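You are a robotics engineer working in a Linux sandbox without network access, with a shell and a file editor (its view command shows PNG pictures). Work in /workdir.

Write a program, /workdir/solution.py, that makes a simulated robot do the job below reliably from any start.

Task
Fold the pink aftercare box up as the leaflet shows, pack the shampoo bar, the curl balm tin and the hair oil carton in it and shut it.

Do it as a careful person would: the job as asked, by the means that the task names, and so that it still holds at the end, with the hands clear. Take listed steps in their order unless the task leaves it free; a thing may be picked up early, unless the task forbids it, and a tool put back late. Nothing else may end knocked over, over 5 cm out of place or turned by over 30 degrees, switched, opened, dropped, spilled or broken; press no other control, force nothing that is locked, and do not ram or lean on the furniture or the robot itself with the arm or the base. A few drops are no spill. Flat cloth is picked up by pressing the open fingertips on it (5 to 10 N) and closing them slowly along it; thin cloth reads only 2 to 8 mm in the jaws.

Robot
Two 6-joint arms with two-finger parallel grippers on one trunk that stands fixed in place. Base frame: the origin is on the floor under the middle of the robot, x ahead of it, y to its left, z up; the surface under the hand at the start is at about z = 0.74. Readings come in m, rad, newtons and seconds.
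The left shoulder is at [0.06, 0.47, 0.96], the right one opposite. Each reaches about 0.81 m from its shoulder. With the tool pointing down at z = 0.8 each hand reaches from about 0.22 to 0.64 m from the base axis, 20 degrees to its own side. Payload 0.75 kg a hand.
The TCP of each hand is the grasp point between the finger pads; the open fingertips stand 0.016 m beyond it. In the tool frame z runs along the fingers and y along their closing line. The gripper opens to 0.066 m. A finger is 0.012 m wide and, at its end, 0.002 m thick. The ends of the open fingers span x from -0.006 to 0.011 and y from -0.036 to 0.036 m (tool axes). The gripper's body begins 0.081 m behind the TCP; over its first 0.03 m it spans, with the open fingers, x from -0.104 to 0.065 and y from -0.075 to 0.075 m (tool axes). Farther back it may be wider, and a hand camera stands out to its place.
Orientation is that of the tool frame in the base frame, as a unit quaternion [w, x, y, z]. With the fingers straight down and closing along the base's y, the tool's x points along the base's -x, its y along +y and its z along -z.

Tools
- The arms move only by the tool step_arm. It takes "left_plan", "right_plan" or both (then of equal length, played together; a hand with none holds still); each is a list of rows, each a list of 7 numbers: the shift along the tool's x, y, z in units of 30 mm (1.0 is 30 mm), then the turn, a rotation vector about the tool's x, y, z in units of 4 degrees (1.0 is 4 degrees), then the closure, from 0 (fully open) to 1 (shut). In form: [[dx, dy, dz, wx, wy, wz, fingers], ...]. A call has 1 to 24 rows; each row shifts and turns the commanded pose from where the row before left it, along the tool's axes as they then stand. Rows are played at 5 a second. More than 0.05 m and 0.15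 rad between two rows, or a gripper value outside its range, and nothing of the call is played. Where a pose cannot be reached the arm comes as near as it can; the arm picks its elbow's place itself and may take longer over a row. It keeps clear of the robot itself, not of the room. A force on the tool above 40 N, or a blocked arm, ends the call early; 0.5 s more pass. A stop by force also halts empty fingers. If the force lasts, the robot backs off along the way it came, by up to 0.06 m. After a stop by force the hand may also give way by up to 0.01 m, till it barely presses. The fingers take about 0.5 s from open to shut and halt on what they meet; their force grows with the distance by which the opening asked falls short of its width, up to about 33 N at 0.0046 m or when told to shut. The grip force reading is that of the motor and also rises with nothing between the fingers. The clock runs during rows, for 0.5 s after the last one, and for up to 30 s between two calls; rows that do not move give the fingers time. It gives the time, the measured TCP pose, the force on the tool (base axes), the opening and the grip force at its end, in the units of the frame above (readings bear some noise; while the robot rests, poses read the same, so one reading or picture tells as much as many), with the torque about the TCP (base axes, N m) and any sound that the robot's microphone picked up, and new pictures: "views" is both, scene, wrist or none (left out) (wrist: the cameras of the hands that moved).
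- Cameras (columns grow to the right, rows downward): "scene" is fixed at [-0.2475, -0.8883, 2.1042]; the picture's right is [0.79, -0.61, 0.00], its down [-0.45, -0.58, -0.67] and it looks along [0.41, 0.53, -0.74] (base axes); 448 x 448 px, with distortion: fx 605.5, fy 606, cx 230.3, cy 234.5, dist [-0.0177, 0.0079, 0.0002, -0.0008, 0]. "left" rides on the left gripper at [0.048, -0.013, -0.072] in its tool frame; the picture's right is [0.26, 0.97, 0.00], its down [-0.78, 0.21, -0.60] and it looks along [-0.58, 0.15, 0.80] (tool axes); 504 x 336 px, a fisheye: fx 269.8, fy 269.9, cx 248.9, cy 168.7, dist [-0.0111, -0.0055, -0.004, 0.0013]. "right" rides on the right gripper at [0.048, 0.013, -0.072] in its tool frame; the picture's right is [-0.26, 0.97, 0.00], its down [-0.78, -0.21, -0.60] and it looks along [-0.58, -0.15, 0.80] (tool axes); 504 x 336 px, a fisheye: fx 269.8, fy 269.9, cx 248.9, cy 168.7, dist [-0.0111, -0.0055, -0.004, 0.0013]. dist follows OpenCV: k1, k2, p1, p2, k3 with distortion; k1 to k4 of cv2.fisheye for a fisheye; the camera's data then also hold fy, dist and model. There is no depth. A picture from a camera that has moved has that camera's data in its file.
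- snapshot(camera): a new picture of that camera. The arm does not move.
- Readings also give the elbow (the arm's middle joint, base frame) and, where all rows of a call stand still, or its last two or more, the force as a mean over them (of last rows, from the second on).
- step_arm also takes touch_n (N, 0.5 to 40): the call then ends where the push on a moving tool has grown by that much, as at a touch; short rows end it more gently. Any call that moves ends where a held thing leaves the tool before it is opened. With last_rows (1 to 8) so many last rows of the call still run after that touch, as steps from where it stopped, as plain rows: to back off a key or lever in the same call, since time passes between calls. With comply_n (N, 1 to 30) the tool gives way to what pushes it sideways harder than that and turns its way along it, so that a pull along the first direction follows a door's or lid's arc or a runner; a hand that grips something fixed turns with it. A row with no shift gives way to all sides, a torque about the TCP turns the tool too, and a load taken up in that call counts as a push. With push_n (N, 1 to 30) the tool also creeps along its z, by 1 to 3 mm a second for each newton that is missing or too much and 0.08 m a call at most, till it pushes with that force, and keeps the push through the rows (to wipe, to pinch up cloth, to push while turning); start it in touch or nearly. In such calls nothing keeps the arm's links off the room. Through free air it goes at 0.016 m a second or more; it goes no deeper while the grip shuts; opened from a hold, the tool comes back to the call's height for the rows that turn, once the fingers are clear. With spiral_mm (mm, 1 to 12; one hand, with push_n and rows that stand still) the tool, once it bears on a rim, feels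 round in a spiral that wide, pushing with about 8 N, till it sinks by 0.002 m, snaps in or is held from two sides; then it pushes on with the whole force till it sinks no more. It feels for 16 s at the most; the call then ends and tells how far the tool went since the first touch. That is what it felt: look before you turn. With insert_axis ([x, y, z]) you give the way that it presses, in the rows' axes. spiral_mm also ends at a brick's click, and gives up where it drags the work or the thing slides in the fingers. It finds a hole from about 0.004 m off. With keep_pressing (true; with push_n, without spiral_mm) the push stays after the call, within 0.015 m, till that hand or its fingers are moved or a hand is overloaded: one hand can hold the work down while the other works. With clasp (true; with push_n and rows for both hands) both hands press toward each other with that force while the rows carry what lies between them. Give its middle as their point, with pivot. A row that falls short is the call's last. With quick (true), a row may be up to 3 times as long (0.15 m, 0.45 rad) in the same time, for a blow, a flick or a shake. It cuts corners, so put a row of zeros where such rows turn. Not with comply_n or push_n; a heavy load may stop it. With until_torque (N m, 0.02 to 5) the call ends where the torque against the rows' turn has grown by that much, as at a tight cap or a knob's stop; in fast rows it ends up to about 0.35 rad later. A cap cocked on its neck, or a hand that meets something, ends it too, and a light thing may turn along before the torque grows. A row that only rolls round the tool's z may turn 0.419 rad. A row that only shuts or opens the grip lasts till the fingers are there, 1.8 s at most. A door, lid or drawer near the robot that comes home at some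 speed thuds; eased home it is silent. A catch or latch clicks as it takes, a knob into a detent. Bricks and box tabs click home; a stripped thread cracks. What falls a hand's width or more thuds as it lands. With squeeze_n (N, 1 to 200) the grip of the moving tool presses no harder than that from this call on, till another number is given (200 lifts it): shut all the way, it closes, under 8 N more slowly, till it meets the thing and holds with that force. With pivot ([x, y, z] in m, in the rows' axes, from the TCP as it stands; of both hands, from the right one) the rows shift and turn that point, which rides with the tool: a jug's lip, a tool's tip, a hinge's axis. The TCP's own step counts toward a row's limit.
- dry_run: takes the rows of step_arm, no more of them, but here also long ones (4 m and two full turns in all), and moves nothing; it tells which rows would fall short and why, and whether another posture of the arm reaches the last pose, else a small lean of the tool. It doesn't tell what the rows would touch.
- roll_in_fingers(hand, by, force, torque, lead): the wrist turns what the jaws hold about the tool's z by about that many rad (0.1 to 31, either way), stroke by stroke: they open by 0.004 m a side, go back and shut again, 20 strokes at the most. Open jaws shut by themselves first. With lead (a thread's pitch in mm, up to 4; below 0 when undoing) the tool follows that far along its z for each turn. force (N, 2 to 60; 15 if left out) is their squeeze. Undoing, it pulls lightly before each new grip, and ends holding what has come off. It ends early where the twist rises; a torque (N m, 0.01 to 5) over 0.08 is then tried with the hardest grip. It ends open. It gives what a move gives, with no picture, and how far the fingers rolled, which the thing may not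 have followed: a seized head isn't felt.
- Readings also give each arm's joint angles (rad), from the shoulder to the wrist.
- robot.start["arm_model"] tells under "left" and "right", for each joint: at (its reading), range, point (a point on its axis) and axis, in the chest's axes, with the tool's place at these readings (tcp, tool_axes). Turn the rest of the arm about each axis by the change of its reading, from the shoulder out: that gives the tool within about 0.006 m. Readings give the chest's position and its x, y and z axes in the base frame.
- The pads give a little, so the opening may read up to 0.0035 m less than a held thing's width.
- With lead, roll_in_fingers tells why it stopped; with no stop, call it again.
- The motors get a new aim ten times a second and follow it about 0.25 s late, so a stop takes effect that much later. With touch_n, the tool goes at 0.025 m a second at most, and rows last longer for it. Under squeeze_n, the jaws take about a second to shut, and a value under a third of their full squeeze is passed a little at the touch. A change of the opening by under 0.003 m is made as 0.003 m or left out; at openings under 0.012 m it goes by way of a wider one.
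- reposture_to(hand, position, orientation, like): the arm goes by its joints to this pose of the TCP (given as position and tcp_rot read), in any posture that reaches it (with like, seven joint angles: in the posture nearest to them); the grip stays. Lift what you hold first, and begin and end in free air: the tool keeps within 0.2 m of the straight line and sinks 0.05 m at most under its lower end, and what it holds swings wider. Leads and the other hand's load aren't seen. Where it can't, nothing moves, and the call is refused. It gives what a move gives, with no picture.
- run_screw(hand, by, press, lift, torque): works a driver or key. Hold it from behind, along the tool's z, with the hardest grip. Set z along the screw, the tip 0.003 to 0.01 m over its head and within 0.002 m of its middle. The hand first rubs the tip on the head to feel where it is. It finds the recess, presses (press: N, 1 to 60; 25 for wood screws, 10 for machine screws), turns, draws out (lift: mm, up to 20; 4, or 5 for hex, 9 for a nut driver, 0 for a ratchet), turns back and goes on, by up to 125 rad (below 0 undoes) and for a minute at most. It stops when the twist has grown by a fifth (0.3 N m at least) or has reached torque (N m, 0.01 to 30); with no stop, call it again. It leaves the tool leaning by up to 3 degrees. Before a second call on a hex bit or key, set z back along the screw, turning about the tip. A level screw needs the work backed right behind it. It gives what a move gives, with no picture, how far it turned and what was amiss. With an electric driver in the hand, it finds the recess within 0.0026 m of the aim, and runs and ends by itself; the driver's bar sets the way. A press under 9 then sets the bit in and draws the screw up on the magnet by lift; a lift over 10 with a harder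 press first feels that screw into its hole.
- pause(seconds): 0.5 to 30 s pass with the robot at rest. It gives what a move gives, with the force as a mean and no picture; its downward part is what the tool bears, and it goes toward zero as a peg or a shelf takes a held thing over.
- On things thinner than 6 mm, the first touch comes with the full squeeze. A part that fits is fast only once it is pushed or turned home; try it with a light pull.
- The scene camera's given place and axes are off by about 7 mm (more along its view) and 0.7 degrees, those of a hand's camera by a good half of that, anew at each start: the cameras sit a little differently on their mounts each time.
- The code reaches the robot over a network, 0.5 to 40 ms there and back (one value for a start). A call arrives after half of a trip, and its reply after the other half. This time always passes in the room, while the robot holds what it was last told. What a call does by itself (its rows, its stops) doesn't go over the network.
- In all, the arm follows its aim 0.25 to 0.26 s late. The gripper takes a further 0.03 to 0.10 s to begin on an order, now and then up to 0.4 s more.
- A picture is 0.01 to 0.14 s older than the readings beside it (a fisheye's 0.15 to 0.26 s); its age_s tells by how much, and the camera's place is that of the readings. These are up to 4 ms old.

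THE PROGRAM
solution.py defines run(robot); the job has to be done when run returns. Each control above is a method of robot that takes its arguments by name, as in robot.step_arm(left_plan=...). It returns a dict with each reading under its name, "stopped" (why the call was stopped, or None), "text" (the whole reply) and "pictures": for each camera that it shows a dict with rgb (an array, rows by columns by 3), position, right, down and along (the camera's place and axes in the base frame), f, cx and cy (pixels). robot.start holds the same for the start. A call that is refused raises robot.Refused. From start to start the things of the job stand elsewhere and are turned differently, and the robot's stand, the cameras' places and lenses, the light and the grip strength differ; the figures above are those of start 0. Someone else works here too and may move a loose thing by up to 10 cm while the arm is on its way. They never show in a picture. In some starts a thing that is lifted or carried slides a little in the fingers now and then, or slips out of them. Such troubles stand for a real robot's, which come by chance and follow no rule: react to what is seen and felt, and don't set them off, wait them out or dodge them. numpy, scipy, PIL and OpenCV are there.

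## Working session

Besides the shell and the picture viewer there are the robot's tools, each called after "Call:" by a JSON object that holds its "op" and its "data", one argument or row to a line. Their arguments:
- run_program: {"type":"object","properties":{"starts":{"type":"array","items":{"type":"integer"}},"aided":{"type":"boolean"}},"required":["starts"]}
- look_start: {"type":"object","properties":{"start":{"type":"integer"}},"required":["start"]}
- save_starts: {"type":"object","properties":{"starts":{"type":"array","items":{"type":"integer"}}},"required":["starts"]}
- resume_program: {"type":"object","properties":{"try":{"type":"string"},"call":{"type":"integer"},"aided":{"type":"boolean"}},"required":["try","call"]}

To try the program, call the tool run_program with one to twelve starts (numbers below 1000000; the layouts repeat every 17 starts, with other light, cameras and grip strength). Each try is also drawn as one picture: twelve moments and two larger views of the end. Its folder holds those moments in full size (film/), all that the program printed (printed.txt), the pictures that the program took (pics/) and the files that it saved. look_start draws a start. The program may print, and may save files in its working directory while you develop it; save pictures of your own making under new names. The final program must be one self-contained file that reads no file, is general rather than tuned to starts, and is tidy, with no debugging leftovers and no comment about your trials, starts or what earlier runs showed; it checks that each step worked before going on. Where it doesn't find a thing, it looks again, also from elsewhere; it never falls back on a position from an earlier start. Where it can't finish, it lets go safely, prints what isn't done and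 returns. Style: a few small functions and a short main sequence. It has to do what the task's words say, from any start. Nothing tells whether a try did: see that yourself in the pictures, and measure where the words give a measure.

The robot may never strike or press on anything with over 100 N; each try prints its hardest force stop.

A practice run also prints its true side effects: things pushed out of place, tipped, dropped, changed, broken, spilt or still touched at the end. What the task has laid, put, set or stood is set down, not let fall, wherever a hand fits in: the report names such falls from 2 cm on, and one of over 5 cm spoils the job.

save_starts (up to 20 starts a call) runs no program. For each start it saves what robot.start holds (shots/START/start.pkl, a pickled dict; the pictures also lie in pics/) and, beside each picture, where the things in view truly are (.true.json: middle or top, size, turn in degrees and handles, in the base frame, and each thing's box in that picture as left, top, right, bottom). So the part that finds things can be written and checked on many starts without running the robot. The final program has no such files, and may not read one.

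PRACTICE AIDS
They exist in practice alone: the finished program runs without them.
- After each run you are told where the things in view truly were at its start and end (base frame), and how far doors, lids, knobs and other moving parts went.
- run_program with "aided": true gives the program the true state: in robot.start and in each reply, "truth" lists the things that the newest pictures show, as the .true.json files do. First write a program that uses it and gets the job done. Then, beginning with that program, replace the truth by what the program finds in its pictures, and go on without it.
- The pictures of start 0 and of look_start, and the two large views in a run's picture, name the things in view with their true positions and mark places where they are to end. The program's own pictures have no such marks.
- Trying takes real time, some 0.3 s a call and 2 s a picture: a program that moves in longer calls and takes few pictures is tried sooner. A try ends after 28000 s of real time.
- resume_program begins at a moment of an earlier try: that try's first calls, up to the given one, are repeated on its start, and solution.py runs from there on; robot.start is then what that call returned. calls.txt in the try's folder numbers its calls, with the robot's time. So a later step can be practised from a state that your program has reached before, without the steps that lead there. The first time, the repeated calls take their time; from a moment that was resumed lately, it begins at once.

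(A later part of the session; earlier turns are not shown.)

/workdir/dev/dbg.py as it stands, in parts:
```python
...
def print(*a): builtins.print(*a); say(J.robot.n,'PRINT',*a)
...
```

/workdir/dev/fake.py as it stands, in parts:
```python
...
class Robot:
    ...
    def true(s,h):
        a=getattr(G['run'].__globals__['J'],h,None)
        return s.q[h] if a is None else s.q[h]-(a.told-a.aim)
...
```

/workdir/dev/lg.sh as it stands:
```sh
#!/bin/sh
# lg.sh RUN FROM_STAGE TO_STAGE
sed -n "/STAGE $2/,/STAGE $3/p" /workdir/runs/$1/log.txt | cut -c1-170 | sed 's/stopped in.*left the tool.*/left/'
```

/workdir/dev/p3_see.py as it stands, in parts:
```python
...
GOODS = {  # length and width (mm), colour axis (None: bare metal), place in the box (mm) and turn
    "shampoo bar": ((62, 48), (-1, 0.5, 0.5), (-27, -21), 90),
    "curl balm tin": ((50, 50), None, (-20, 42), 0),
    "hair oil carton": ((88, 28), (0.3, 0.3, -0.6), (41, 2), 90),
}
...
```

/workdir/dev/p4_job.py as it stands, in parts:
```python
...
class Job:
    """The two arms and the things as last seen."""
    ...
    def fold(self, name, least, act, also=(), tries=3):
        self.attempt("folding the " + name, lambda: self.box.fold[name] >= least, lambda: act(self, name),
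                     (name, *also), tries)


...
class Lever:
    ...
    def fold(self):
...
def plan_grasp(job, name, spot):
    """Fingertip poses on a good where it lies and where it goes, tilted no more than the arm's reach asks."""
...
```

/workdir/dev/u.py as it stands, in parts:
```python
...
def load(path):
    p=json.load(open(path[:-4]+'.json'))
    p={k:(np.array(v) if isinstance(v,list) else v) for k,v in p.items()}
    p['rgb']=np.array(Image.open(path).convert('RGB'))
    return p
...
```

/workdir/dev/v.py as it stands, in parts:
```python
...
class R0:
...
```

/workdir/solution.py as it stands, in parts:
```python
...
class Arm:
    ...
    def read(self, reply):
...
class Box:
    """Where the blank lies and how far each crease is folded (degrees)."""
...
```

Call:
{"op": "run_program", "data": {
  "starts": [1003,2077,3115,4103,5125,6129,7150,8174,9182,10201]
}}

```text
start 1003: the program ran to its end; ended at 1251 s after 707 calls; force stops 0; side effects: none; picture: runs/078_start1003/film.png
truly, at the start (base frame, m): pink aftercare box middle [0.457, 0.053, 0.741], turned 24.0 degrees; shampoo bar middle [0.395, -0.259, 0.754], turned -103.0 degrees; pink aftercare box inside top [0.456, 0.055, 0.743], turned 24.0 degrees; curl balm tin middle [0.469, -0.282, 0.754], turned -115.0 degrees; hair oil carton middle [0.539, -0.304, 0.754], turned -110.0 degrees; pink aftercare box left back ear middle [0.319, 0.102, 0.741], turned to 0.0 degrees (shut 90.0, open 0.0); pink aftercare box left side middle [0.36, 0.01, 0.741], turned to -0.0 degrees (shut 90.0, open 0.0); goods tray middle [0.467, -0.281, 0.745], turned -107.0 degrees; pink aftercare box back wall middle [0.415, 0.146, 0.741], turned to -0.0 degrees (shut 90.0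, open 0.0); pink aftercare box left lid wing middle [0.288, 0.197, 0.741], turned to 0.0 degrees (shut 90.0, open 0.0); pink aftercare box left front ear middle [0.401, -0.084, 0.741], turned to -0.0 degrees (shut 90.0, open 0.0); pink aftercare box lid middle [0.376, 0.233, 0.741], turned to 0.0 degrees (shut 90.0, open 0.0); pink aftercare box front wall middle [0.498, -0.039, 0.741], turned to -0.0 degrees (shut 90.0, open 0.0); pink aftercare box right back ear middle [0.513, 0.188, 0.741], turned to 0.0 degrees (shut 90.0, open 0.0); pink aftercare box wall top middle [0.509, -0.065, 0.741], turned to -0.0 degrees (shut 90.0, open 0.0); pink aftercare box right side middle [0.554, 0.096, 0.741], turned to -0.0 degrees (shut 90.0, open 0.0)
truly, at the end (base frame, m): pink aftercare box middle [0.379, 0.081, 0.741], turned 2.0 degrees; goods tray middle [0.467, -0.281, 0.745], turned -107.0 degrees; pink aftercare box back wall middle [0.376, 0.159, 0.766], turned to 87.6 degrees (shut 90.0, open 0.0); pink aftercare box lid middle [0.379, 0.088, 0.787], turned to 95.0 degrees (shut 90.0, open 0.0); pink aftercare box left lid wing middle [0.303, 0.083, 0.768], turned to 92.0 degrees (shut 90.0, open 0.0); pink aftercare box left side middle [0.298, 0.078, 0.766], turned to 89.7 degrees (shut 90.0, open 0.0); pink aftercare box right side middle [0.461, 0.084, 0.766], turned to 89.7 degrees (shut 90.0, open 0.0); pink aftercare box wall top middle [0.382, 0.008, 0.791], turned to 84.3 degrees (shut 90.0, open 0.0); pink aftercare box inner wall middle [0.382, 0.012, 0.767], turned to 94.8 degrees (shut 90.0, open 0.0); pink aftercare box front wall middle [0.382, 0.004, 0.766], turned to 89.4 degrees (shut 90.0, open 0.0)
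truly, parts that move: pink aftercare box left back ear turns from 90 (shut) to 0 (open) degrees: 0 at the start, -20.6 to 164.4 on the way, 89.8 at the end; pink aftercare box left side turns from 90 (shut) to 0 (open) degrees: -0 at the start, -0 to 145.7 on the way, 89.7 at the end; pink aftercare box back wall turns from 90 (shut) to 0 (open) degrees: -0 at the start, -1.3 to 90.5 on the way, 87.6 at the end; pink aftercare box left lid wing turns from 90 (shut) to 0 (open) degrees: 0 at the start, 0 to 158.9 on the way, 92 at the end; pink aftercare box left front ear turns from 90 (shut) to 0 (open) degrees: -0 at the start, -20.3 to 161.9 on the way, 89.6 at the end; pink aftercare box lid turns from 90 (shut) to 0 (open) degrees: 0 at the start, -6.4 to 95 on the way, 95 at the end; pink aftercare box front wall turns from 90 (shut) to 0 (open) degrees: -0 at the start, -4.6 to 90.7 on the way, 89.4 at the end; pink aftercare box right back ear turns from 90 (shut) to 0 (open) degrees: 0 at the start, -21.2 to 163.5 on the way, 89.8 at the end

start 2077: the program ran to its end; ended at 1410 s after 820 calls; force stops 1, the hardest at 40 N; side effects: none; picture: runs/078_start2077/film.png
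truly, at the start (base frame, m): pink aftercare box middle [0.437, -0.007, 0.741], turned -6.0 degrees; shampoo bar middle [0.496, -0.285, 0.754], turned 124.0 degrees; pink aftercare box inside top [0.437, -0.006, 0.743], turned -6.0 degrees; curl balm tin middle [0.428, -0.325, 0.754], turned 112.0 degrees; hair oil carton middle [0.365, -0.361, 0.754], turned 117.0 degrees; pink aftercare box left side middle [0.331, 0.004, 0.741], turned to -0.0 degrees (shut 90.0, open 0.0); pink aftercare box left front ear middle [0.321, -0.098, 0.741], turned to -0.0 degrees (shut 90.0, open 0.0); pink aftercare box left back ear middle [0.342, 0.104, 0.741], turned to 0.0 degrees (shut 90.0, open 0.0); pink aftercare box front wall middle [0.427, -0.108, 0.741], turned to -0.0 degrees (shut 90.0, open 0.0); pink aftercare box wall top middle [0.424, -0.136, 0.741], turned to -0.0 degrees (shut 90.0, open 0.0); pink aftercare box inner wall middle [0.421, -0.163, 0.741], turned to 0.0 degrees (shut 90.0, open 0.0); pink aftercare box back wall middle [0.448, 0.093, 0.741], turned to -0.0 degrees (shut 90.0, open 0.0); pink aftercare box left lid wing middle [0.363, 0.202, 0.741], turned to 0.0 degrees (shut 90.0, open 0.0); pink aftercare box right side middle [0.543, -0.018, 0.741], turned to -0.0 degrees (shut 90.0, open 0.0); pink aftercare box right front ear middle [0.532, -0.12, 0.741], turned to -0.0 degrees (shut 90.0, open 0.0); pink aftercare box lid middle [0.458, 0.189, 0.741], turned to 0.0 degrees (shut 90.0, open 0.0)
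truly, at the end (base frame, m): pink aftercare box middle [0.358, 0.063, 0.741], turned -1.0 degrees; goods tray middle [0.431, -0.323, 0.745], turned 120.0 degrees; pink aftercare box back wall middle [0.359, 0.141, 0.766], turned to 87.6 degrees (shut 90.0, open 0.0); pink aftercare box lid middle [0.358, 0.07, 0.787], turned to 95.0 degrees (shut 90.0, open 0.0); pink aftercare box left lid wing middle [0.281, 0.069, 0.768], turned to 90.2 degrees (shut 90.0, open 0.0); pink aftercare box left side middle [0.277, 0.064, 0.766], turned to 89.7 degrees (shut 90.0, open 0.0); pink aftercare box right side middle [0.44, 0.062, 0.766], turned to 89.7 degrees (shut 90.0, open 0.0); pink aftercare box wall top middle [0.357, -0.01, 0.791], turned to 83.2 degrees (shut 90.0, open 0.0); pink aftercare box inner wall middle [0.357, -0.007, 0.767], turned to 95.9 degrees (shut 90.0, open 0.0); pink aftercare box front wall middle [0.357, -0.014, 0.766], turned to 89.5 degrees (shut 90.0, open 0.0)
truly, parts that move: pink aftercare box left side turns from 90 (shut) to 0 (open) degrees: -0 at the start, -0 to 149.1 on the way, 89.7 at the end; pink aftercare box left front ear turns from 90 (shut) to 0 (open) degrees: -0 at the start, -29.2 to 161.7 on the way, 89.6 at the end; pink aftercare box left back ear turns from 90 (shut) to 0 (open) degrees: 0 at the start, -29.7 to 164.5 on the way, 89.6 at the end; pink aftercare box front wall turns from 90 (shut) to 0 (open) degrees: -0 at the start, -4.6 to 90.6 on the way, 89.5 at the end; pink aftercare box wall top turns from 90 (shut) to 0 (open) degrees: -0 at the start, -0.1 to 97.6 on the way, 83.2 at the end; pink aftercare box inner wall turns from 90 (shut) to 0 (open) degrees: 0 at the start, 0 to 110.4 on the way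, 95.9 at the end; pink aftercare box back wall turns from 90 (shut) to 0 (open) degrees: -0 at the start, -1.3 to 90.5 on the way, 87.6 at the end; pink aftercare box left lid wing turns from 90 (shut) to 0 (open) degrees: 0 at the start, -0.3 to 156.5 on the way, 90.2 at the end
folding the right side - stopped in row 1 (left hand): the force on the tool passed its limit at 40 N (the readings are from after the stop); the commanded pose is now the measured one

start 3115: the program ran to its end; ended at 1229 s after 726 calls; force stops 1, the hardest at 40 N; side effects: none; picture: runs/078_start3115/film.png
truly, at the start (base frame, m): pink aftercare box middle [0.422, 0.079, 0.741], turned 31.0 degrees; shampoo bar middle [0.41, -0.229, 0.754], turned -167.0 degrees; pink aftercare box inside top [0.421, 0.081, 0.743], turned 31.0 degrees; curl balm tin middle [0.423, -0.306, 0.754], turned -179.0 degrees; hair oil carton middle [0.434, -0.378, 0.754], turned -174.0 degrees; goods tray middle [0.422, -0.303, 0.745], turned -171.0 degrees; pink aftercare box left back ear middle [0.279, 0.111, 0.741], turned to 0.0 degrees (shut 90.0, open 0.0); pink aftercare box left side middle [0.33, 0.025, 0.741], turned to -0.0 degrees (shut 90.0, open 0.0); pink aftercare box back wall middle [0.37, 0.166, 0.741], turned to -0.0 degrees (shut 90.0, open 0.0); pink aftercare box left lid wing middle [0.237, 0.202, 0.741], turned to 0.0 degrees (shut 90.0, open 0.0); pink aftercare box left front ear middle [0.383, -0.063, 0.741], turned to -0.0 degrees (shut 90.0, open 0.0); pink aftercare box lid middle [0.32, 0.248, 0.741], turned to -0.0 degrees (shut 90.0, open 0.0); pink aftercare box front wall middle [0.473, -0.008, 0.741], turned to -0.0 degrees (shut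 90.0, open 0.0); pink aftercare box wall top middle [0.488, -0.032, 0.741], turned to -0.0 degrees (shut 90.0, open 0.0); pink aftercare box right back ear middle [0.461, 0.22, 0.741], turned to 0.0 degrees (shut 90.0, open 0.0); pink aftercare box right side middle [0.513, 0.134, 0.741], turned to -0.0 degrees (shut 90.0, open 0.0)
truly, at the end (base frame, m): pink aftercare box middle [0.366, 0.069, 0.741], turned 2.0 degrees; goods tray middle [0.422, -0.303, 0.745], turned -171.0 degrees; pink aftercare box back wall middle [0.364, 0.147, 0.766], turned to 87.6 degrees (shut 90.0, open 0.0); pink aftercare box lid middle [0.366, 0.076, 0.787], turned to 95.0 degrees (shut 90.0, open 0.0); pink aftercare box left lid wing middle [0.289, 0.072, 0.768], turned to 92.5 degrees (shut 90.0, open 0.0); pink aftercare box left side middle [0.284, 0.067, 0.766], turned to 89.7 degrees (shut 90.0, open 0.0); pink aftercare box right side middle [0.447, 0.071, 0.766], turned to 89.7 degrees (shut 90.0, open 0.0); pink aftercare box wall top middle [0.368, -0.005, 0.791], turned to 88.0 degrees (shut 90.0, open 0.0); pink aftercare box inner wall middle [0.368, -0.001, 0.767], turned to 91.1 degrees (shut 90.0, open 0.0); pink aftercare box front wall middle [0.368, -0.008, 0.766], turned to 89.4 degrees (shut 90.0, open 0.0)
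truly, parts that move: pink aftercare box left back ear turns from 90 (shut) to 0 (open) degrees: 0 at the start, -27.5 to 164.2 on the way, 89.5 at the end; pink aftercare box left side turns from 90 (shut) to 0 (open) degrees: -0 at the start, -0 to 148 on the way, 89.7 at the end; pink aftercare box back wall turns from 90 (shut) to 0 (open) degrees: -0 at the start, -1.2 to 90.5 on the way, 87.6 at the end; pink aftercare box left lid wing turns from 90 (shut) to 0 (open) degrees: 0 at the start, 0 to 159.4 on the way, 92.5 at the end; pink aftercare box left front ear turns from 90 (shut) to 0 (open) degrees: -0 at the start, -27.1 to 162.6 on the way, 89.6 at the end; pink aftercare box lid turns from 90 (shut) to 0 (open) degrees: -0 at the start, -7.1 to 95.1 on the way, 95 at the end; pink aftercare box front wall turns from 90 (shut) to 0 (open) degrees: -0 at the start, -3.3 to 91 on the way, 89.4 at the end; pink aftercare box wall top turns from 90 (shut) to 0 (open) degrees: -0 at the start, -0.1 to 97.4 on the way, 88 at the end
folding the right side - stopped in row 2 (left hand): the force on the tool passed its limit at 40 N (the readings are from after the stop); the commanded pose is now the measured one

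start 4103: the program ran to its end; ended at 1250 s after 727 calls; force stops 0; side effects: none; picture: runs/078_start4103/film.png
truly, at the start (base frame, m): pink aftercare box middle [0.47, 0.101, 0.741], turned -11.0 degrees; shampoo bar middle [0.53, -0.236, 0.754], turned 75.0 degrees; pink aftercare box inside top [0.47, 0.103, 0.743], turned -11.0 degrees; curl balm tin middle [0.456, -0.21, 0.754], turned 63.0 degrees; hair oil carton middle [0.388, -0.186, 0.754], turned 68.0 degrees; goods tray middle [0.459, -0.211, 0.745], turned 71.0 degrees; pink aftercare box inner wall middle [0.441, -0.053, 0.741], turned to 0.0 degrees (shut 90.0, open 0.0); pink aftercare box left front ear middle [0.347, 0.02, 0.741], turned to -0.0 degrees (shut 90.0, open 0.0); pink aftercare box wall top middle [0.446, -0.026, 0.741], turned to -0.0 degrees (shut 90.0, open 0.0); pink aftercare box left side middle [0.366, 0.121, 0.741], turned to -0.0 degrees (shut 90.0, open 0.0); pink aftercare box front wall middle [0.452, 0.001, 0.741], turned to -0.0 degrees (shut 90.0, open 0.0); pink aftercare box left back ear middle [0.385, 0.22, 0.741], turned to 0.0 degrees (shut 90.0, open 0.0); pink aftercare box right front ear middle [0.556, -0.019, 0.741], turned to -0.0 degrees (shut 90.0, open 0.0); pink aftercare box back wall middle [0.489, 0.201, 0.741], turned to -0.0 degrees (shut 90.0, open 0.0); pink aftercare box left lid wing middle [0.413, 0.316, 0.741], turned to 0.0 degrees (shut 90.0, open 0.0); pink aftercare box right side middle [0.575, 0.081, 0.741], turned to -0.0 degrees (shut 90.0, open 0.0)
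truly, at the end (base frame, m): pink aftercare box middle [0.376, 0.072, 0.741], turned 0.0 degrees; pink aftercare box inside top [0.376, 0.074, 0.743], turned 0.0 degrees; pink aftercare box back wall middle [0.375, 0.15, 0.766], turned to 87.6 degrees (shut 90.0, open 0.0); goods tray middle [0.459, -0.211, 0.745], turned 71.0 degrees; pink aftercare box lid middle [0.376, 0.079, 0.787], turned to 95.0 degrees (shut 90.0, open 0.0); pink aftercare box left lid wing middle [0.299, 0.076, 0.768], turned to 90.7 degrees (shut 90.0, open 0.0); pink aftercare box left side middle [0.294, 0.071, 0.766], turned to 89.7 degrees (shut 90.0, open 0.0); pink aftercare box right side middle [0.457, 0.072, 0.766], turned to 89.7 degrees (shut 90.0, open 0.0); pink aftercare box wall top middle [0.376, -0.002, 0.791], turned to 86.4 degrees (shut 90.0, open 0.0); pink aftercare box inner wall middle [0.376, 0.002, 0.767], turned to 92.8 degrees (shut 90.0, open 0.0); pink aftercare box front wall middle [0.376, -0.005, 0.766], turned to 89.4 degrees (shut 90.0, open 0.0)
truly, parts that move: pink aftercare box inner wall turns from 90 (shut) to 0 (open) degrees: 0 at the start, 0 to 107.7 on the way, 92.8 at the end; pink aftercare box left front ear turns from 90 (shut) to 0 (open) degrees: -0 at the start, -18.5 to 161.8 on the way, 89.6 at the end; pink aftercare box wall top turns from 90 (shut) to 0 (open) degrees: -0 at the start, -0.1 to 97.6 on the way, 86.4 at the end; pink aftercare box left side turns from 90 (shut) to 0 (open) degrees: -0 at the start, -0 to 144.8 on the way, 89.7 at the end; pink aftercare box front wall turns from 90 (shut) to 0 (open) degrees: -0 at the start, -4.3 to 90.7 on the way, 89.4 at the end; pink aftercare box left back ear turns from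 90 (shut) to 0 (open) degrees: 0 at the start, -18.8 to 163.2 on the way, 89.6 at the end; pink aftercare box right front ear turns from 90 (shut) to 0 (open) degrees: -0 at the start, -24.5 to 161.5 on the way, 89.6 at the end; pink aftercare box back wall turns from 90 (shut) to 0 (open) degrees: -0 at the start, -1.2 to 90.5 on the way, 87.6 at the end

start 5125: the program ran to its end; ended at 1291 s after 755 calls; force stops 1, the hardest at 40 N; side effects: none; picture: runs/078_start5125/film.png
truly, at the start (base frame, m): pink aftercare box middle [0.477, 0.137, 0.741], turned 24.0 degrees; shampoo bar middle [0.512, -0.22, 0.754], turned 86.0 degrees; pink aftercare box inside top [0.476, 0.139, 0.743], turned 24.0 degrees; curl balm tin middle [0.435, -0.209, 0.754], turned 74.0 degrees; hair oil carton middle [0.362, -0.199, 0.754], turned 79.0 degrees; goods tray middle [0.438, -0.21, 0.745], turned 82.0 degrees; pink aftercare box left front ear middle [0.423, 0.0, 0.741], turned to -0.0 degrees (shut 90.0, open 0.0); pink aftercare box left side middle [0.38, 0.093, 0.741], turned to -0.0 degrees (shut 90.0, open 0.0); pink aftercare box inner wall middle [0.542, -0.005, 0.741], turned to 0.0 degrees (shut 90.0, open 0.0); pink aftercare box left back ear middle [0.339, 0.185, 0.741], turned to 0.0 degrees (shut 90.0, open 0.0); pink aftercare box wall top middle [0.53, 0.02, 0.741], turned to -0.0 degrees (shut 90.0, open 0.0); pink aftercare box front wall middle [0.519, 0.045, 0.741], turned to -0.0 degrees (shut 90.0, open 0.0); pink aftercare box left lid wing middle [0.307, 0.28, 0.741], turned to 0.0 degrees (shut 90.0, open 0.0); pink aftercare box back wall middle [0.435, 0.229, 0.741], turned to -0.0 degrees (shut 90.0,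 open 0.0); pink aftercare box lid middle [0.395, 0.317, 0.741], turned to 0.0 degrees (shut 90.0, open 0.0); pink aftercare box right front ear middle [0.616, 0.088, 0.741], turned to -0.0 degrees (shut 90.0, open 0.0)
truly, at the end (base frame, m): pink aftercare box middle [0.373, 0.074, 0.741], turned 0.0 degrees; pink aftercare box inside top [0.373, 0.076, 0.743], turned 0.0 degrees; pink aftercare box back wall middle [0.373, 0.152, 0.766], turned to 87.6 degrees (shut 90.0, open 0.0); goods tray middle [0.438, -0.21, 0.745], turned 82.0 degrees; pink aftercare box lid middle [0.373, 0.081, 0.787], turned to 95.0 degrees (shut 90.0, open 0.0); pink aftercare box left lid wing middle [0.296, 0.079, 0.768], turned to 90.5 degrees (shut 90.0, open 0.0); pink aftercare box left side middle [0.292, 0.074, 0.766], turned to 89.7 degrees (shut 90.0, open 0.0); pink aftercare box right side middle [0.455, 0.075, 0.766], turned to 89.7 degrees (shut 90.0, open 0.0); pink aftercare box wall top middle [0.374, 0.001, 0.791], turned to 88.8 degrees (shut 90.0, open 0.0); pink aftercare box inner wall middle [0.374, 0.005, 0.766], turned to 90.3 degrees (shut 90.0, open 0.0); pink aftercare box front wall middle [0.374, -0.003, 0.766], turned to 89.4 degrees (shut 90.0, open 0.0)
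truly, parts that move: pink aftercare box left front ear turns from 90 (shut) to 0 (open) degrees: -0 at the start, -29.1 to 162.1 on the way, 89.6 at the end; pink aftercare box left side turns from 90 (shut) to 0 (open) degrees: -0 at the start, -0 to 148.8 on the way, 89.7 at the end; pink aftercare box inner wall turns from 90 (shut) to 0 (open) degrees: 0 at the start, 0 to 106.8 on the way, 90.3 at the end; pink aftercare box left back ear turns from 90 (shut) to 0 (open) degrees: 0 at the start, -29.7 to 164.1 on the way, 89.5 at the end; pink aftercare box wall top turns from 90 (shut) to 0 (open) degrees: -0 at the start, -0.1 to 97.5 on the way, 88.8 at the end; pink aftercare box front wall turns from 90 (shut) to 0 (open) degrees: -0 at the start, -4.1 to 90.7 on the way, 89.4 at the end; pink aftercare box left lid wing turns from 90 (shut) to 0 (open) degrees: 0 at the start, 0 to 155.4 on the way, 90.5 at the end; pink aftercare box back wall turns from 90 (shut) to 0 (open) degrees: -0 at the start, -1.2 to 90.5 on the way, 87.6 at the end
folding the right side - stopped in row 2 (left hand): the force on the tool passed its limit at 40 N (the readings are from after the stop); the commanded pose is now the measured one

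start 6129: the program ran to its end; ended at 1285 s after 722 calls; force stops 0; side effects: none; picture: runs/078_start6129/film.png
truly, at the start (base frame, m): pink aftercare box middle [0.495, 0.214, 0.741], turned -8.0 degrees; shampoo bar middle [0.447, -0.106, 0.754], turned -70.0 degrees; pink aftercare box inside top [0.495, 0.216, 0.743], turned -8.0 degrees; curl balm tin middle [0.522, -0.085, 0.754], turned -82.0 degrees; hair oil carton middle [0.592, -0.065, 0.754], turned -77.0 degrees; pink aftercare box left side middle [0.39, 0.229, 0.741], turned to -0.0 degrees (shut 90.0, open 0.0); pink aftercare box left back ear middle [0.405, 0.329, 0.741], turned to 0.0 degrees (shut 90.0, open 0.0); goods tray middle [0.519, -0.086, 0.745], turned -74.0 degrees; pink aftercare box back wall middle [0.51, 0.314, 0.741], turned to -0.0 degrees (shut 90.0, open 0.0); pink aftercare box inner wall middle [0.473, 0.059, 0.741], turned to 0.0 degrees (shut 90.0, open 0.0); pink aftercare box left front ear middle [0.376, 0.128, 0.741], turned to -0.0 degrees (shut 90.0, open 0.0); pink aftercare box wall top middle [0.477, 0.086, 0.741], turned to -0.0 degrees (shut 90.0, open 0.0); pink aftercare box front wall middle [0.481, 0.114, 0.741], turned to -0.0 degrees (shut 90.0, open 0.0); pink aftercare box left lid wing middle [0.429, 0.426, 0.741], turned to 0.0 degrees (shut 90.0, open 0.0); pink aftercare box lid middle [0.524, 0.409, 0.741], turned to 0.0 degrees (shut 90.0, open 0.0); pink aftercare box right side middle [0.6, 0.199, 0.741], turned to -0.0 degrees (shut 90.0, open 0.0)
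truly, at the end (base frame, m): pink aftercare box middle [0.362, 0.083, 0.741], turned -1.0 degrees; shampoo bar middle [0.333, 0.062, 0.753], turned -91.0 degrees; pink aftercare box inside top [0.362, 0.085, 0.743], turned -1.0 degrees; curl balm tin middle [0.345, 0.125, 0.753], turned -93.0 degrees; hair oil carton middle [0.595, -0.066, 0.754], turned -76.0 degrees; pink aftercare box lid flap middle [0.368, 0.313, 0.868], turned to 72.9 degrees (shut 90.0, open 0.0); pink aftercare box left lid wing middle [0.29, 0.254, 0.826], turned to 91.3 degrees (shut 90.0, open 0.0); pink aftercare box lid middle [0.367, 0.26, 0.809], turned to -0.1 degrees (shut 90.0, open 0.0); pink aftercare box right lid wing middle [0.442, 0.25, 0.826], turned to 93.9 degrees (shut 90.0, open 0.0); pink aftercare box back wall middle [0.365, 0.18, 0.755], turned to 34.1 degrees (shut 90.0, open 0.0); pink aftercare box left back ear middle [0.31, 0.157, 0.766], turned to 91.0 degrees (shut 90.0, open 0.0); pink aftercare box right back ear middle [0.419, 0.155, 0.766], turned to 90.1 degrees (shut 90.0, open 0.0); pink aftercare box left side middle [0.28, 0.085, 0.766], turned to 88.9 degrees (shut 90.0, open 0.0); pink aftercare box right side middle [0.444, 0.081, 0.766], turned to 89.1 degrees (shut 90.0, open 0.0); pink aftercare box wall top middle [0.36, 0.01, 0.791], turned to 85.1 degrees (shut 90.0, open 0.0); pink aftercare box inner wall middle [0.361, 0.013, 0.767], turned to 94.1 degrees (shut 90.0, open 0.0)
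truly, parts that move: pink aftercare box left side turns from 90 (shut) to 0 (open) degrees: -0 at the start, -0 to 147 on the way, 88.9 at the end; pink aftercare box left back ear turns from 90 (shut) to 0 (open) degrees: 0 at the start, -24.9 to 165.3 on the way, 91 at the end; pink aftercare box back wall turns from 90 (shut) to 0 (open) degrees: -0 at the start, -1.3 to 34.8 on the way, 34.1 at the end; pink aftercare box inner wall turns from 90 (shut) to 0 (open) degrees: 0 at the start, 0 to 110.5 on the way, 94.1 at the end; pink aftercare box left front ear turns from 90 (shut) to 0 (open) degrees: -0 at the start, -24.5 to 163 on the way, 89.6 at the end; pink aftercare box wall top turns from 90 (shut) to 0 (open) degrees: -0 at the start, -0.1 to 97.4 on the way, 85.1 at the end; pink aftercare box front wall turns from 90 (shut) to 0 (open) degrees: -0 at the start, -4 to 90.6 on the way, 89.4 at the end; pink aftercare box left lid wing turns from 90 (shut) to 0 (open) degrees: 0 at the start, 0 to 158.1 on the way, 91.3 at the end
packing the hair oil carton - it has slipped out of the fingers
packing the hair oil carton - the right hand does not reach the hair oil carton
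packing the hair oil carton - the right hand does not reach the hair oil carton
packing the hair oil carton - the right hand does not reach the hair oil carton
packing the hair oil carton - the right hand does not reach the hair oil carton
Gave up: packing the hair oil carton
Not done: pack, shut

start 7150: the program ran to its end; ended at 1199 s after 684 calls; force stops 0; side effects: none; picture: runs/078_start7150/film.png
truly, at the start (base frame, m): pink aftercare box middle [0.441, 0.228, 0.741], turned -9.0 degrees; shampoo bar middle [0.443, -0.057, 0.754], turned 108.0 degrees; pink aftercare box inside top [0.441, 0.229, 0.743], turned -9.0 degrees; curl balm tin middle [0.367, -0.076, 0.754], turned 96.0 degrees; hair oil carton middle [0.296, -0.093, 0.754], turned 101.0 degrees; goods tray middle [0.37, -0.075, 0.745], turned 104.0 degrees; pink aftercare box left front ear middle [0.32, 0.143, 0.741], turned to -0.0 degrees (shut 90.0, open 0.0); pink aftercare box left side middle [0.336, 0.244, 0.741], turned to -0.0 degrees (shut 90.0, open 0.0); pink aftercare box inner wall middle [0.416, 0.073, 0.741], turned to 0.0 degrees (shut 90.0, open 0.0); pink aftercare box front wall middle [0.425, 0.128, 0.741], turned to -0.0 degrees (shut 90.0, open 0.0); pink aftercare box wall top middle [0.42, 0.1, 0.741], turned to -0.0 degrees (shut 90.0, open 0.0); pink aftercare box left back ear middle [0.352, 0.344, 0.741], turned to 0.0 degrees (shut 90.0, open 0.0); pink aftercare box back wall middle [0.457, 0.328, 0.741], turned to -0.0 degrees (shut 90.0, open 0.0); pink aftercare box right front ear middle [0.529, 0.11, 0.741], turned to -0.0 degrees (shut 90.0, open 0.0); pink aftercare box right side middle [0.546, 0.211, 0.741], turned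 to -0.0 degrees (shut 90.0, open 0.0); pink aftercare box left lid wing middle [0.378, 0.44, 0.741], turned to 0.0 degrees (shut 90.0, open 0.0)
truly, at the end (base frame, m): pink aftercare box middle [0.379, 0.103, 0.741], turned 0.0 degrees; pink aftercare box inside top [0.379, 0.105, 0.743], turned 0.0 degrees; pink aftercare box back wall middle [0.379, 0.181, 0.766], turned to 87.6 degrees (shut 90.0, open 0.0); pink aftercare box lid middle [0.379, 0.11, 0.787], turned to 95.0 degrees (shut 90.0, open 0.0); pink aftercare box left lid wing middle [0.303, 0.108, 0.768], turned to 93.4 degrees (shut 90.0, open 0.0); pink aftercare box left side middle [0.297, 0.103, 0.766], turned to 89.7 degrees (shut 90.0, open 0.0); pink aftercare box right side middle [0.461, 0.103, 0.766], turned to 89.7 degrees (shut 90.0, open 0.0); goods tray middle [0.37, -0.075, 0.745], turned 104.0 degrees; pink aftercare box wall top middle [0.379, 0.029, 0.791], turned to 88.5 degrees (shut 90.0, open 0.0); pink aftercare box lid flap middle [0.379, 0.038, 0.764], turned to 84.7 degrees (shut 90.0, open 0.0); pink aftercare box inner wall middle [0.379, 0.033, 0.767], turned to 90.7 degrees (shut 90.0, open 0.0); pink aftercare box front wall middle [0.379, 0.026, 0.766], turned to 89.4 degrees (shut 90.0, open 0.0); box leaflet middle [0.751, 0.221, 0.873], turned -85.0 degrees
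truly, parts that move: pink aftercare box left front ear turns from 90 (shut) to 0 (open) degrees: -0 at the start, -22.3 to 161.8 on the way, 89.6 at the end; pink aftercare box left side turns from 90 (shut) to 0 (open) degrees: -0 at the start, -0 to 146.4 on the way, 89.7 at the end; pink aftercare box inner wall turns from 90 (shut) to 0 (open) degrees: 0 at the start, 0 to 108.1 on the way, 90.7 at the end; pink aftercare box front wall turns from 90 (shut) to 0 (open) degrees: -0 at the start, -4.1 to 90.6 on the way, 89.4 at the end; pink aftercare box wall top turns from 90 (shut) to 0 (open) degrees: -0 at the start, -0.1 to 97.6 on the way, 88.5 at the end; pink aftercare box left back ear turns from 90 (shut) to 0 (open) degrees: 0 at the start, -22.6 to 163.7 on the way, 89.5 at the end; pink aftercare box back wall turns from 90 (shut) to 0 (open) degrees: -0 at the start, -1.3 to 90.5 on the way, 87.6 at the end; pink aftercare box right front ear turns from 90 (shut) to 0 (open) degrees: -0 at the start, -22.5 to 161.9 on the way, 89.6 at the end

start 8174: the program ran to its end; ended at 1297 s after 770 calls; force stops 0; side effects: none; picture: runs/078_start8174/film.png
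truly, at the start (base frame, m): pink aftercare box middle [0.381, 0.161, 0.741], turned 21.0 degrees; shampoo bar middle [0.423, -0.138, 0.754], turned 163.0 degrees; pink aftercare box inside top [0.381, 0.162, 0.743], turned 21.0 degrees; curl balm tin middle [0.395, -0.211, 0.754], turned 151.0 degrees; hair oil carton middle [0.369, -0.279, 0.754], turned 156.0 degrees; pink aftercare box left front ear middle [0.32, 0.027, 0.741], turned to -0.0 degrees (shut 90.0, open 0.0); pink aftercare box left side middle [0.282, 0.122, 0.741], turned to -0.0 degrees (shut 90.0, open 0.0); pink aftercare box front wall middle [0.418, 0.066, 0.741], turned to -0.0 degrees (shut 90.0, open 0.0); goods tray middle [0.396, -0.208, 0.745], turned 159.0 degrees; pink aftercare box wall top middle [0.428, 0.04, 0.741], turned to -0.0 degrees (shut 90.0, open 0.0); pink aftercare box inner wall middle [0.438, 0.015, 0.741], turned to 0.0 degrees (shut 90.0, open 0.0); pink aftercare box left back ear middle [0.246, 0.216, 0.741], turned to 0.0 degrees (shut 90.0, open 0.0); pink aftercare box back wall middle [0.345, 0.255, 0.741], turned to -0.0 degrees (shut 90.0, open 0.0); pink aftercare box right front ear middle [0.517, 0.104, 0.741], turned to -0.0 degrees (shut 90.0, open 0.0); pink aftercare box right side middle [0.48, 0.199, 0.741], turned to -0.0 degrees (shut 90.0, open 0.0); box leaflet middle [0.64, 0.097, 0.873], turned -86.0 degrees
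truly, at the end (base frame, m): pink aftercare box middle [0.366, 0.074, 0.741], turned 0.0 degrees; pink aftercare box inside top [0.366, 0.076, 0.743], turned 0.0 degrees; pink aftercare box back wall middle [0.366, 0.152, 0.766], turned to 87.6 degrees (shut 90.0, open 0.0); goods tray middle [0.396, -0.208, 0.745], turned 159.0 degrees; pink aftercare box lid middle [0.366, 0.081, 0.787], turned to 95.0 degrees (shut 90.0, open 0.0); pink aftercare box left lid wing middle [0.289, 0.079, 0.768], turned to 91.6 degrees (shut 90.0, open 0.0); pink aftercare box left side middle [0.284, 0.074, 0.766], turned to 89.7 degrees (shut 90.0, open 0.0); pink aftercare box right side middle [0.447, 0.075, 0.766], turned to 89.7 degrees (shut 90.0, open 0.0); pink aftercare box wall top middle [0.366, 0.001, 0.791], turned to 84.5 degrees (shut 90.0, open 0.0); pink aftercare box inner wall middle [0.366, 0.005, 0.767], turned to 94.7 degrees (shut 90.0, open 0.0); pink aftercare box front wall middle [0.366, -0.003, 0.766], turned to 89.4 degrees (shut 90.0, open 0.0); box leaflet middle [0.644, 0.097, 0.873], turned -86.0 degrees
truly, parts that move: pink aftercare box left front ear turns from 90 (shut) to 0 (open) degrees: -0 at the start, -23.4 to 163 on the way, 89.6 at the end; pink aftercare box left side turns from 90 (shut) to 0 (open) degrees: -0 at the start, -0 to 146.7 on the way, 89.7 at the end; pink aftercare box front wall turns from 90 (shut) to 0 (open) degrees: -0 at the start, -2.4 to 91.4 on the way, 89.4 at the end; pink aftercare box wall top turns from 90 (shut) to 0 (open) degrees: -0 at the start, -0.1 to 97 on the way, 84.5 at the end; pink aftercare box inner wall turns from 90 (shut) to 0 (open) degrees: 0 at the start, 0 to 110.1 on the way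, 94.7 at the end; pink aftercare box left back ear turns from 90 (shut) to 0 (open) degrees: 0 at the start, -23.7 to 163.6 on the way, 89.6 at the end; pink aftercare box back wall turns from 90 (shut) to 0 (open) degrees: -0 at the start, -1.2 to 90.5 on the way, 87.6 at the end; pink aftercare box right front ear turns from 90 (shut) to 0 (open) degrees: -0 at the start, -2.8 to 161.1 on the way, 89.6 at the end
packing the hair oil carton - something is in the way

start 9182: the program ran to its end; ended at 1224 s after 701 calls; force stops 0; side effects: none; picture: runs/078_start9182/film.png
truly, at the start (base frame, m): pink aftercare box middle [0.447, 0.147, 0.741], turned -11.0 degrees; shampoo bar middle [0.525, -0.175, 0.754], turned 98.0 degrees; pink aftercare box inside top [0.448, 0.148, 0.743], turned -11.0 degrees; curl balm tin middle [0.447, -0.181, 0.754], turned 86.0 degrees; hair oil carton middle [0.374, -0.186, 0.754], turned 91.0 degrees; pink aftercare box left front ear middle [0.324, 0.066, 0.741], turned to -0.0 degrees (shut 90.0, open 0.0); pink aftercare box left side middle [0.343, 0.167, 0.741], turned to -0.0 degrees (shut 90.0, open 0.0); pink aftercare box front wall middle [0.428, 0.047, 0.741], turned to -0.0 degrees (shut 90.0, open 0.0); pink aftercare box wall top middle [0.423, 0.02, 0.741], turned to -0.0 degrees (shut 90.0, open 0.0); pink aftercare box inner wall middle [0.418, -0.007, 0.741], turned to 0.0 degrees (shut 90.0, open 0.0); goods tray middle [0.45, -0.181, 0.745], turned 94.0 degrees; pink aftercare box left back ear middle [0.363, 0.266, 0.741], turned to 0.0 degrees (shut 90.0, open 0.0); pink aftercare box back wall middle [0.467, 0.246, 0.741], turned to -0.0 degrees (shut 90.0, open 0.0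); pink aftercare box right front ear middle [0.532, 0.026, 0.741], turned to -0.0 degrees (shut 90.0, open 0.0); pink aftercare box right side middle [0.552, 0.127, 0.741], turned to -0.0 degrees (shut 90.0, open 0.0); pink aftercare box left lid wing middle [0.392, 0.362, 0.741], turned to 0.0 degrees (shut 90.0, open 0.0)
truly, at the end (base frame, m): pink aftercare box middle [0.367, 0.076, 0.741], turned 1.0 degrees; pink aftercare box inside top [0.367, 0.077, 0.743], turned 1.0 degrees; pink aftercare box back wall middle [0.365, 0.153, 0.766], turned to 87.6 degrees (shut 90.0, open 0.0); pink aftercare box lid middle [0.367, 0.083, 0.787], turned to 95.0 degrees (shut 90.0, open 0.0); goods tray middle [0.45, -0.181, 0.745], turned 94.0 degrees; pink aftercare box left side middle [0.285, 0.074, 0.766], turned to 89.7 degrees (shut 90.0, open 0.0); pink aftercare box right side middle [0.448, 0.077, 0.766], turned to 89.7 degrees (shut 90.0, open 0.0); pink aftercare box wall top middle [0.368, 0.002, 0.791], turned to 85.8 degrees (shut 90.0, open 0.0); pink aftercare box inner wall middle [0.368, 0.006, 0.767], turned to 93.3 degrees (shut 90.0, open 0.0); pink aftercare box front wall middle [0.368, -0.001, 0.766], turned to 89.4 degrees (shut 90.0, open 0.0)
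truly, parts that move: pink aftercare box left front ear turns from 90 (shut) to 0 (open) degrees: -0 at the start, -22.8 to 162.8 on the way, 89.6 at the end; pink aftercare box left side turns from 90 (shut) to 0 (open) degrees: -0 at the start, -0 to 146.6 on the way, 89.7 at the end; pink aftercare box front wall turns from 90 (shut) to 0 (open) degrees: -0 at the start, -4.2 to 90.6 on the way, 89.4 at the end; pink aftercare box wall top turns from 90 (shut) to 0 (open) degrees: -0 at the start, -0.1 to 97.3 on the way, 85.8 at the end; pink aftercare box inner wall turns from 90 (shut) to 0 (open) degrees: 0 at the start, 0 to 107.7 on the way, 93.3 at the end; pink aftercare box left back ear turns from 90 (shut) to 0 (open) degrees: 0 at the start, -23.1 to 165.2 on the way, 89.6 at the end; pink aftercare box back wall turns from 90 (shut) to 0 (open) degrees: -0 at the start, -1.2 to 90.5 on the way, 87.6 at the end; pink aftercare box right front ear turns from 90 (shut) to 0 (open) degrees: -0 at the start, -23.8 to 161.4 on the way, 89.6 at the end

start 10201: the program ran to its end; ended at 1346 s after 780 calls; force stops 1, the hardest at 40 N; side effects: none; picture: runs/078_start10201/film.png
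truly, at the start (base frame, m): pink aftercare box middle [0.371, 0.029, 0.741], turned 13.0 degrees; shampoo bar middle [0.289, -0.333, 0.754], turned -64.0 degrees; pink aftercare box inside top [0.37, 0.031, 0.743], turned 13.0 degrees; curl balm tin middle [0.361, -0.303, 0.754], turned -76.0 degrees; hair oil carton middle [0.429, -0.275, 0.754], turned -71.0 degrees; goods tray middle [0.359, -0.304, 0.745], turned -68.0 degrees; pink aftercare box left side middle [0.267, 0.005, 0.741], turned to -0.0 degrees (shut 90.0, open 0.0); pink aftercare box left back ear middle [0.244, 0.103, 0.741], turned to 0.0 degrees (shut 90.0, open 0.0); pink aftercare box left front ear middle [0.291, -0.094, 0.741], turned to -0.0 degrees (shut 90.0, open 0.0); pink aftercare box back wall middle [0.348, 0.128, 0.741], turned to -0.0 degrees (shut 90.0, open 0.0); pink aftercare box front wall middle [0.394, -0.069, 0.741], turned to -0.0 degrees (shut 90.0, open 0.0); pink aftercare box inner wall middle [0.406, -0.123, 0.741], turned to 0.0 degrees (shut 90.0, open 0.0); pink aftercare box wall top middle [0.4, -0.096, 0.741], turned to -0.0 degrees (shut 90.0, open 0.0); pink aftercare box right side middle [0.474, 0.054, 0.741], turned to -0.0 degrees (shut 90.0, open 0.0); pink aftercare box left lid wing middle [0.232, 0.203, 0.741], turned to 0.0 degrees (shut 90.0, open 0.0); pink aftercare box lid middle [0.326, 0.222, 0.741], turned to 0.0 degrees (shut 90.0, open 0.0)
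truly, at the end (base frame, m): pink aftercare box middle [0.373, 0.074, 0.741], turned 1.0 degrees; pink aftercare box inside top [0.373, 0.075, 0.743], turned 1.0 degrees; goods tray middle [0.359, -0.304, 0.745], turned -68.0 degrees; pink aftercare box back wall middle [0.372, 0.151, 0.766], turned to 87.6 degrees (shut 90.0, open 0.0); pink aftercare box lid middle [0.373, 0.081, 0.787], turned to 95.0 degrees (shut 90.0, open 0.0); pink aftercare box left lid wing middle [0.297, 0.076, 0.768], turned to 92.6 degrees (shut 90.0, open 0.0); pink aftercare box left side middle [0.292, 0.072, 0.766], turned to 89.7 degrees (shut 90.0, open 0.0); pink aftercare box right side middle [0.455, 0.076, 0.766], turned to 89.7 degrees (shut 90.0, open 0.0); pink aftercare box wall top middle [0.375, 0.0, 0.791], turned to 87.2 degrees (shut 90.0, open 0.0); pink aftercare box inner wall middle [0.375, 0.004, 0.767], turned to 92.0 degrees (shut 90.0, open 0.0); pink aftercare box front wall middle [0.375, -0.003, 0.766], turned to 89.4 degrees (shut 90.0, open 0.0)
truly, parts that move: pink aftercare box left side turns from 90 (shut) to 0 (open) degrees: -0 at the start, -0 to 139 on the way, 89.7 at the end; pink aftercare box left back ear turns from 90 (shut) to 0 (open) degrees: 0 at the start, -9.1 to 165.2 on the way, 89.6 at the end; pink aftercare box left front ear turns from 90 (shut) to 0 (open) degrees: -0 at the start, -9.1 to 163 on the way, 89.6 at the end; pink aftercare box back wall turns from 90 (shut) to 0 (open) degrees: -0 at the start, -1.3 to 90.5 on the way, 87.6 at the end; pink aftercare box front wall turns from 90 (shut) to 0 (open) degrees: -0 at the start, -3.3 to 91.6 on the way, 89.4 at the end; pink aftercare box inner wall turns from 90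 (shut) to 0 (open) degrees: 0 at the start, 0 to 109.9 on the way, 92 at the end; pink aftercare box wall top turns from 90 (shut) to 0 (open) degrees: -0 at the start, -0.1 to 97.5 on the way, 87.2 at the end; pink aftercare box right side turns from 90 (shut) to 0 (open) degrees: -0 at the start, -0.1 to 141.2 on the way, 89.7 at the end
folding the right side - stopped in row 3 (left hand): the force on the tool passed its limit at 40 N (the readings are from after the stop); the commanded pose is now the measured one
```

```bash
cd /workdir; cp solution.py dev/bak/solution_078.py
cat > dev/reach.py <<'E'
exec(open('/workdir/dev/v.py').read()); exec(open('/workdir/dev/p4_job.py').read())
job=Job(R0(9)); job.box=Box(.372,.089,0); job.box.fold.update({'back wall':35}); sh=job.right.points[0][:2]
def ok(name,r,head,yaw):
    try: return plan_grasp(job,name,np.array([*(sh+r*np.array([np.cos(np.radians(head)),np.sin(np.radians(head))])),yaw]))
    except OutOfReach: return None
if __name__=='__main__':
  for name in ('hair oil carton',):
    for rel in (0,30,50,66,80,90,114):
        lo,hi=.58,.76
        for _ in range(6):
            m=(lo+hi)/2
            if ok(name,m,37,37-rel): lo=m
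            else: hi=m
        print(name,'long axis to radial',rel,'reach %.3f'%lo,flush=True)
E
cd dev; time python3 reach.py; tail -30 ../runs/078_start6129/calls.txt | head -3; ls ../runs/078_start6129 ../runs/078_start6129/pics | tail -22
```

```text
hair oil carton long axis to radial 0 reach 0.695
hair oil carton long axis to radial 30 reach 0.695
hair oil carton long axis to radial 50 reach 0.690
hair oil carton long axis to radial 66 reach 0.673
hair oil carton long axis to radial 80 reach 0.653
hair oil carton long axis to radial 90 reach 0.636
hair oil carton long axis to radial 114 reach 0.673
693 1212.4 s step_arm
694 1215.2 s step_arm
695 1217.4 s reposture_to
710_right.json
710_right.png
712_right.json
712_right.png
730_right.json
730_right.png
733_right.json
733_right.png
735_right.json
735_right.png
737_right.json
737_right.png
752_right.json
752_right.png
758_right.json
758_right.png
765_right.json
765_right.png
771_right.json
771_right.png
777_right.json
777_right.png
real	5m0.225s
user	4m34.741s
sys	0m0.400s
```

```bash
cd /workdir/dev; ./lg.sh 072_start26 pack shut | grep -v ring | sed -n '1p;/hair/,$p' | cut -c1-140; cat > /tmp/s.py <<'E'
__name__='x'; exec(open('/workdir/dev/reach.py').read())
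p,q=plan_grasp(job,'hair oil carton',np.array([.592,-.065,-77]))
print(p.round(2),q.round(2),sep='\n')
E
python3 /tmp/s.py
```

```text
658 STAGE pack t1130 real 1465
700 GOOD hair oil carton box frame 228 -147 102 true 229 -151 z13 103 tilt 0
702 GOOD hair oil carton box frame 228 -147 102 true 229 -151 z13 103 tilt 0
  705 r at 227,-147,15 e-2,1,2 w 52.2 g 0.1 F-9,-6,5 (362 85 0 y0 t0)
  706 r gripped 228,-146,14 e-0,2,1 w 30.7 g 6.5 F-2,-1,4 (362 85 0 y0 t0)
707 STOP left
707 PRINT packing the hair oil carton - left
714 GOOD hair oil carton box frame 229 -148 102 true 229 -152 z13 103 tilt 0
717 GOOD hair oil carton box frame 227 -149 102 true 229 -152 z13 103 tilt 0
  720 r at 227,-149,16 e-0,1,3 w 52.2 g 0.3 F-10,-4,5 (362 85 0 y0 t0)
  721 r gripped 229,-149,14 e2,1,1 w 30.7 g 5.5 F-8,-3,2 (362 85 0 y0 t0)
722 STOP left
722 PRINT packing the hair oil carton - left
729 GOOD hair oil carton box frame 230 -149 102 true 230 -152 z13 103 tilt 0
732 GOOD hair oil carton box frame 231 -153 102 true 230 -152 z13 103 tilt 0
  735 r at 234,-152,17 e3,1,4 w 52.2 g 0.0 F-5,-3,2 (362 85 0 y0 t0)
  736 r gripped 235,-152,17 e4,2,4 w 29.8 g 6.9 F-1,-1,3 (362 85 0 y0 t0)
  741 r put 42,2,12 e1,0,-0 w 27.2 g 6.1 F-6,-9,5 (362 85 0 y0 t0)
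  746 r glance 0.67 of 176 err 1 -0 1.3
746 GOOD hair oil carton box frame 41 5 89 true 39 0 z12 90 tilt 0
753 LOOK t1303 q0.78 (366 84 -0) err -0 1 0.3 rbe:90 lbe:93 fw:94[90] wt:12[79] lf:41[73] peak 14
753 STAGE shut t1303 real 1617
[[-0.35  0.93  0.1   0.59]
 [ 0.75  0.22  0.63 -0.06]
 [ 0.56  0.29 -0.77  0.75]
 [ 0.    0.    0.    1.  ]]
[[ 0.    1.    0.    0.41]
 [ 0.81 -0.    0.59  0.09]
 [ 0.59 -0.   -0.81  0.75]
 [ 0.    0.    0.    1.  ]]
```

```bash
cd /workdir/dev; cat > /tmp/s.py <<'E'
__name__='x'; exec(open('/workdir/dev/reach.py').read())
for n in range(17):
    T={}
    for f in glob.glob('/workdir/shots/%d/**/*.true.json'%n,recursive=True):
        d=json.load(open(f)); T.update({t['name']:t for t in (d if isinstance(d,list) else d['things'])})
    job.box.y=max(.075,T['pink aftercare box']['centre'][1]-.125); o=[]
    for name in GOODS:
        t=T[name]; s=np.array([*t['centre'][:2],t['yaw']]); p,q=plan_grasp(job,name,s); d=s[:2]-sh
        o.append('r%.3f rel%3d lean%3d tilt%3d'%(np.linalg.norm(d),(t['yaw']-np.degrees(np.arctan2(d[1],d[0])))%180,np.degrees(np.arcsin(p[2,1])),round(np.degrees(np.arccos(-q[2,2])))))
    print(n,' | '.join(o),flush=True)
E
time python3 /tmp/s.py
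```

```text
0 r0.396 rel 44 lean  0 tilt 14 | r0.450 rel 40 lean  0 tilt 25 | r0.507 rel 50 lean  0 tilt 36
1 r0.267 rel 85 lean  0 tilt 14 | r0.344 rel 74 lean  0 tilt 25 | r0.417 rel 81 lean  0 tilt 36
2 r0.551 rel 65 lean  0 tilt 14 | r0.483 rel 49 lean  0 tilt 25 | r0.423 rel 48 lean  0 tilt 36
3 r0.474 rel100 lean  0 tilt 14 | r0.396 rel 90 lean  0 tilt 25 | r0.324 rel 97 lean  0 tilt 36
4 r0.425 rel158 lean  0 tilt 14 | r0.398 rel156 lean  0 tilt 25 | r0.385 rel172 lean  0 tilt 36
5 r0.451 rel168 lean  0 tilt 14 | r0.437 rel166 lean  0 tilt 25 | r0.437 rel  1 lean  0 tilt 26
6 r0.525 rel 48 lean  0 tilt 14 | r0.474 rel 29 lean  0 tilt 25 | r0.434 rel 27 lean  0 tilt 36
7 r0.475 rel 81 lean  0 tilt 14 | r0.399 rel 67 lean  0 tilt 25 | r0.329 rel 69 lean  0 tilt 36
8 r0.517 rel 57 lean  0 tilt 14 | r0.457 rel 39 lean  0 tilt 25 | r0.406 rel 37 lean  0 tilt 36
9 r0.531 rel 66 lean  0 tilt 14 | r0.601 rel 58 lean  0 tilt 36 | r0.668 rel 65 lean 17 tilt 36
10 r0.563 rel 60 lean  0 tilt 25 | r0.500 rel 43 lean  0 tilt 36 | r0.445 rel 43 lean  0 tilt 36
11 r0.536 rel 69 lean  0 tilt 14 | r0.466 rel 53 lean  0 tilt 25 | r0.404 rel 53 lean  0 tilt 36
12 r0.413 rel 33 lean  0 tilt 14 | r0.457 rel 30 lean  0 tilt 25 | r0.505 rel 42 lean  0 tilt 36
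13 r0.491 rel 87 lean  0 tilt 14 | r0.414 rel 73 lean  0 tilt 25 | r0.342 rel 77 lean  0 tilt 36
14 r0.492 rel120 lean  0 tilt 14 | r0.424 rel113 lean  0 tilt 25 | r0.363 rel124 lean  0 tilt 36
15 r0.484 rel122 lean  0 tilt 14 | r0.416 rel115 lean  0 tilt 25 | r0.358 rel126 lean  0 tilt 36
16 r0.520 rel 51 lean  0 tilt 14 | r0.465 rel 33 lean  0 tilt 36 | r0.421 rel 30 lean  0 tilt 36
real	1m27.876s
user	1m22.004s
sys	0m0.159s
```

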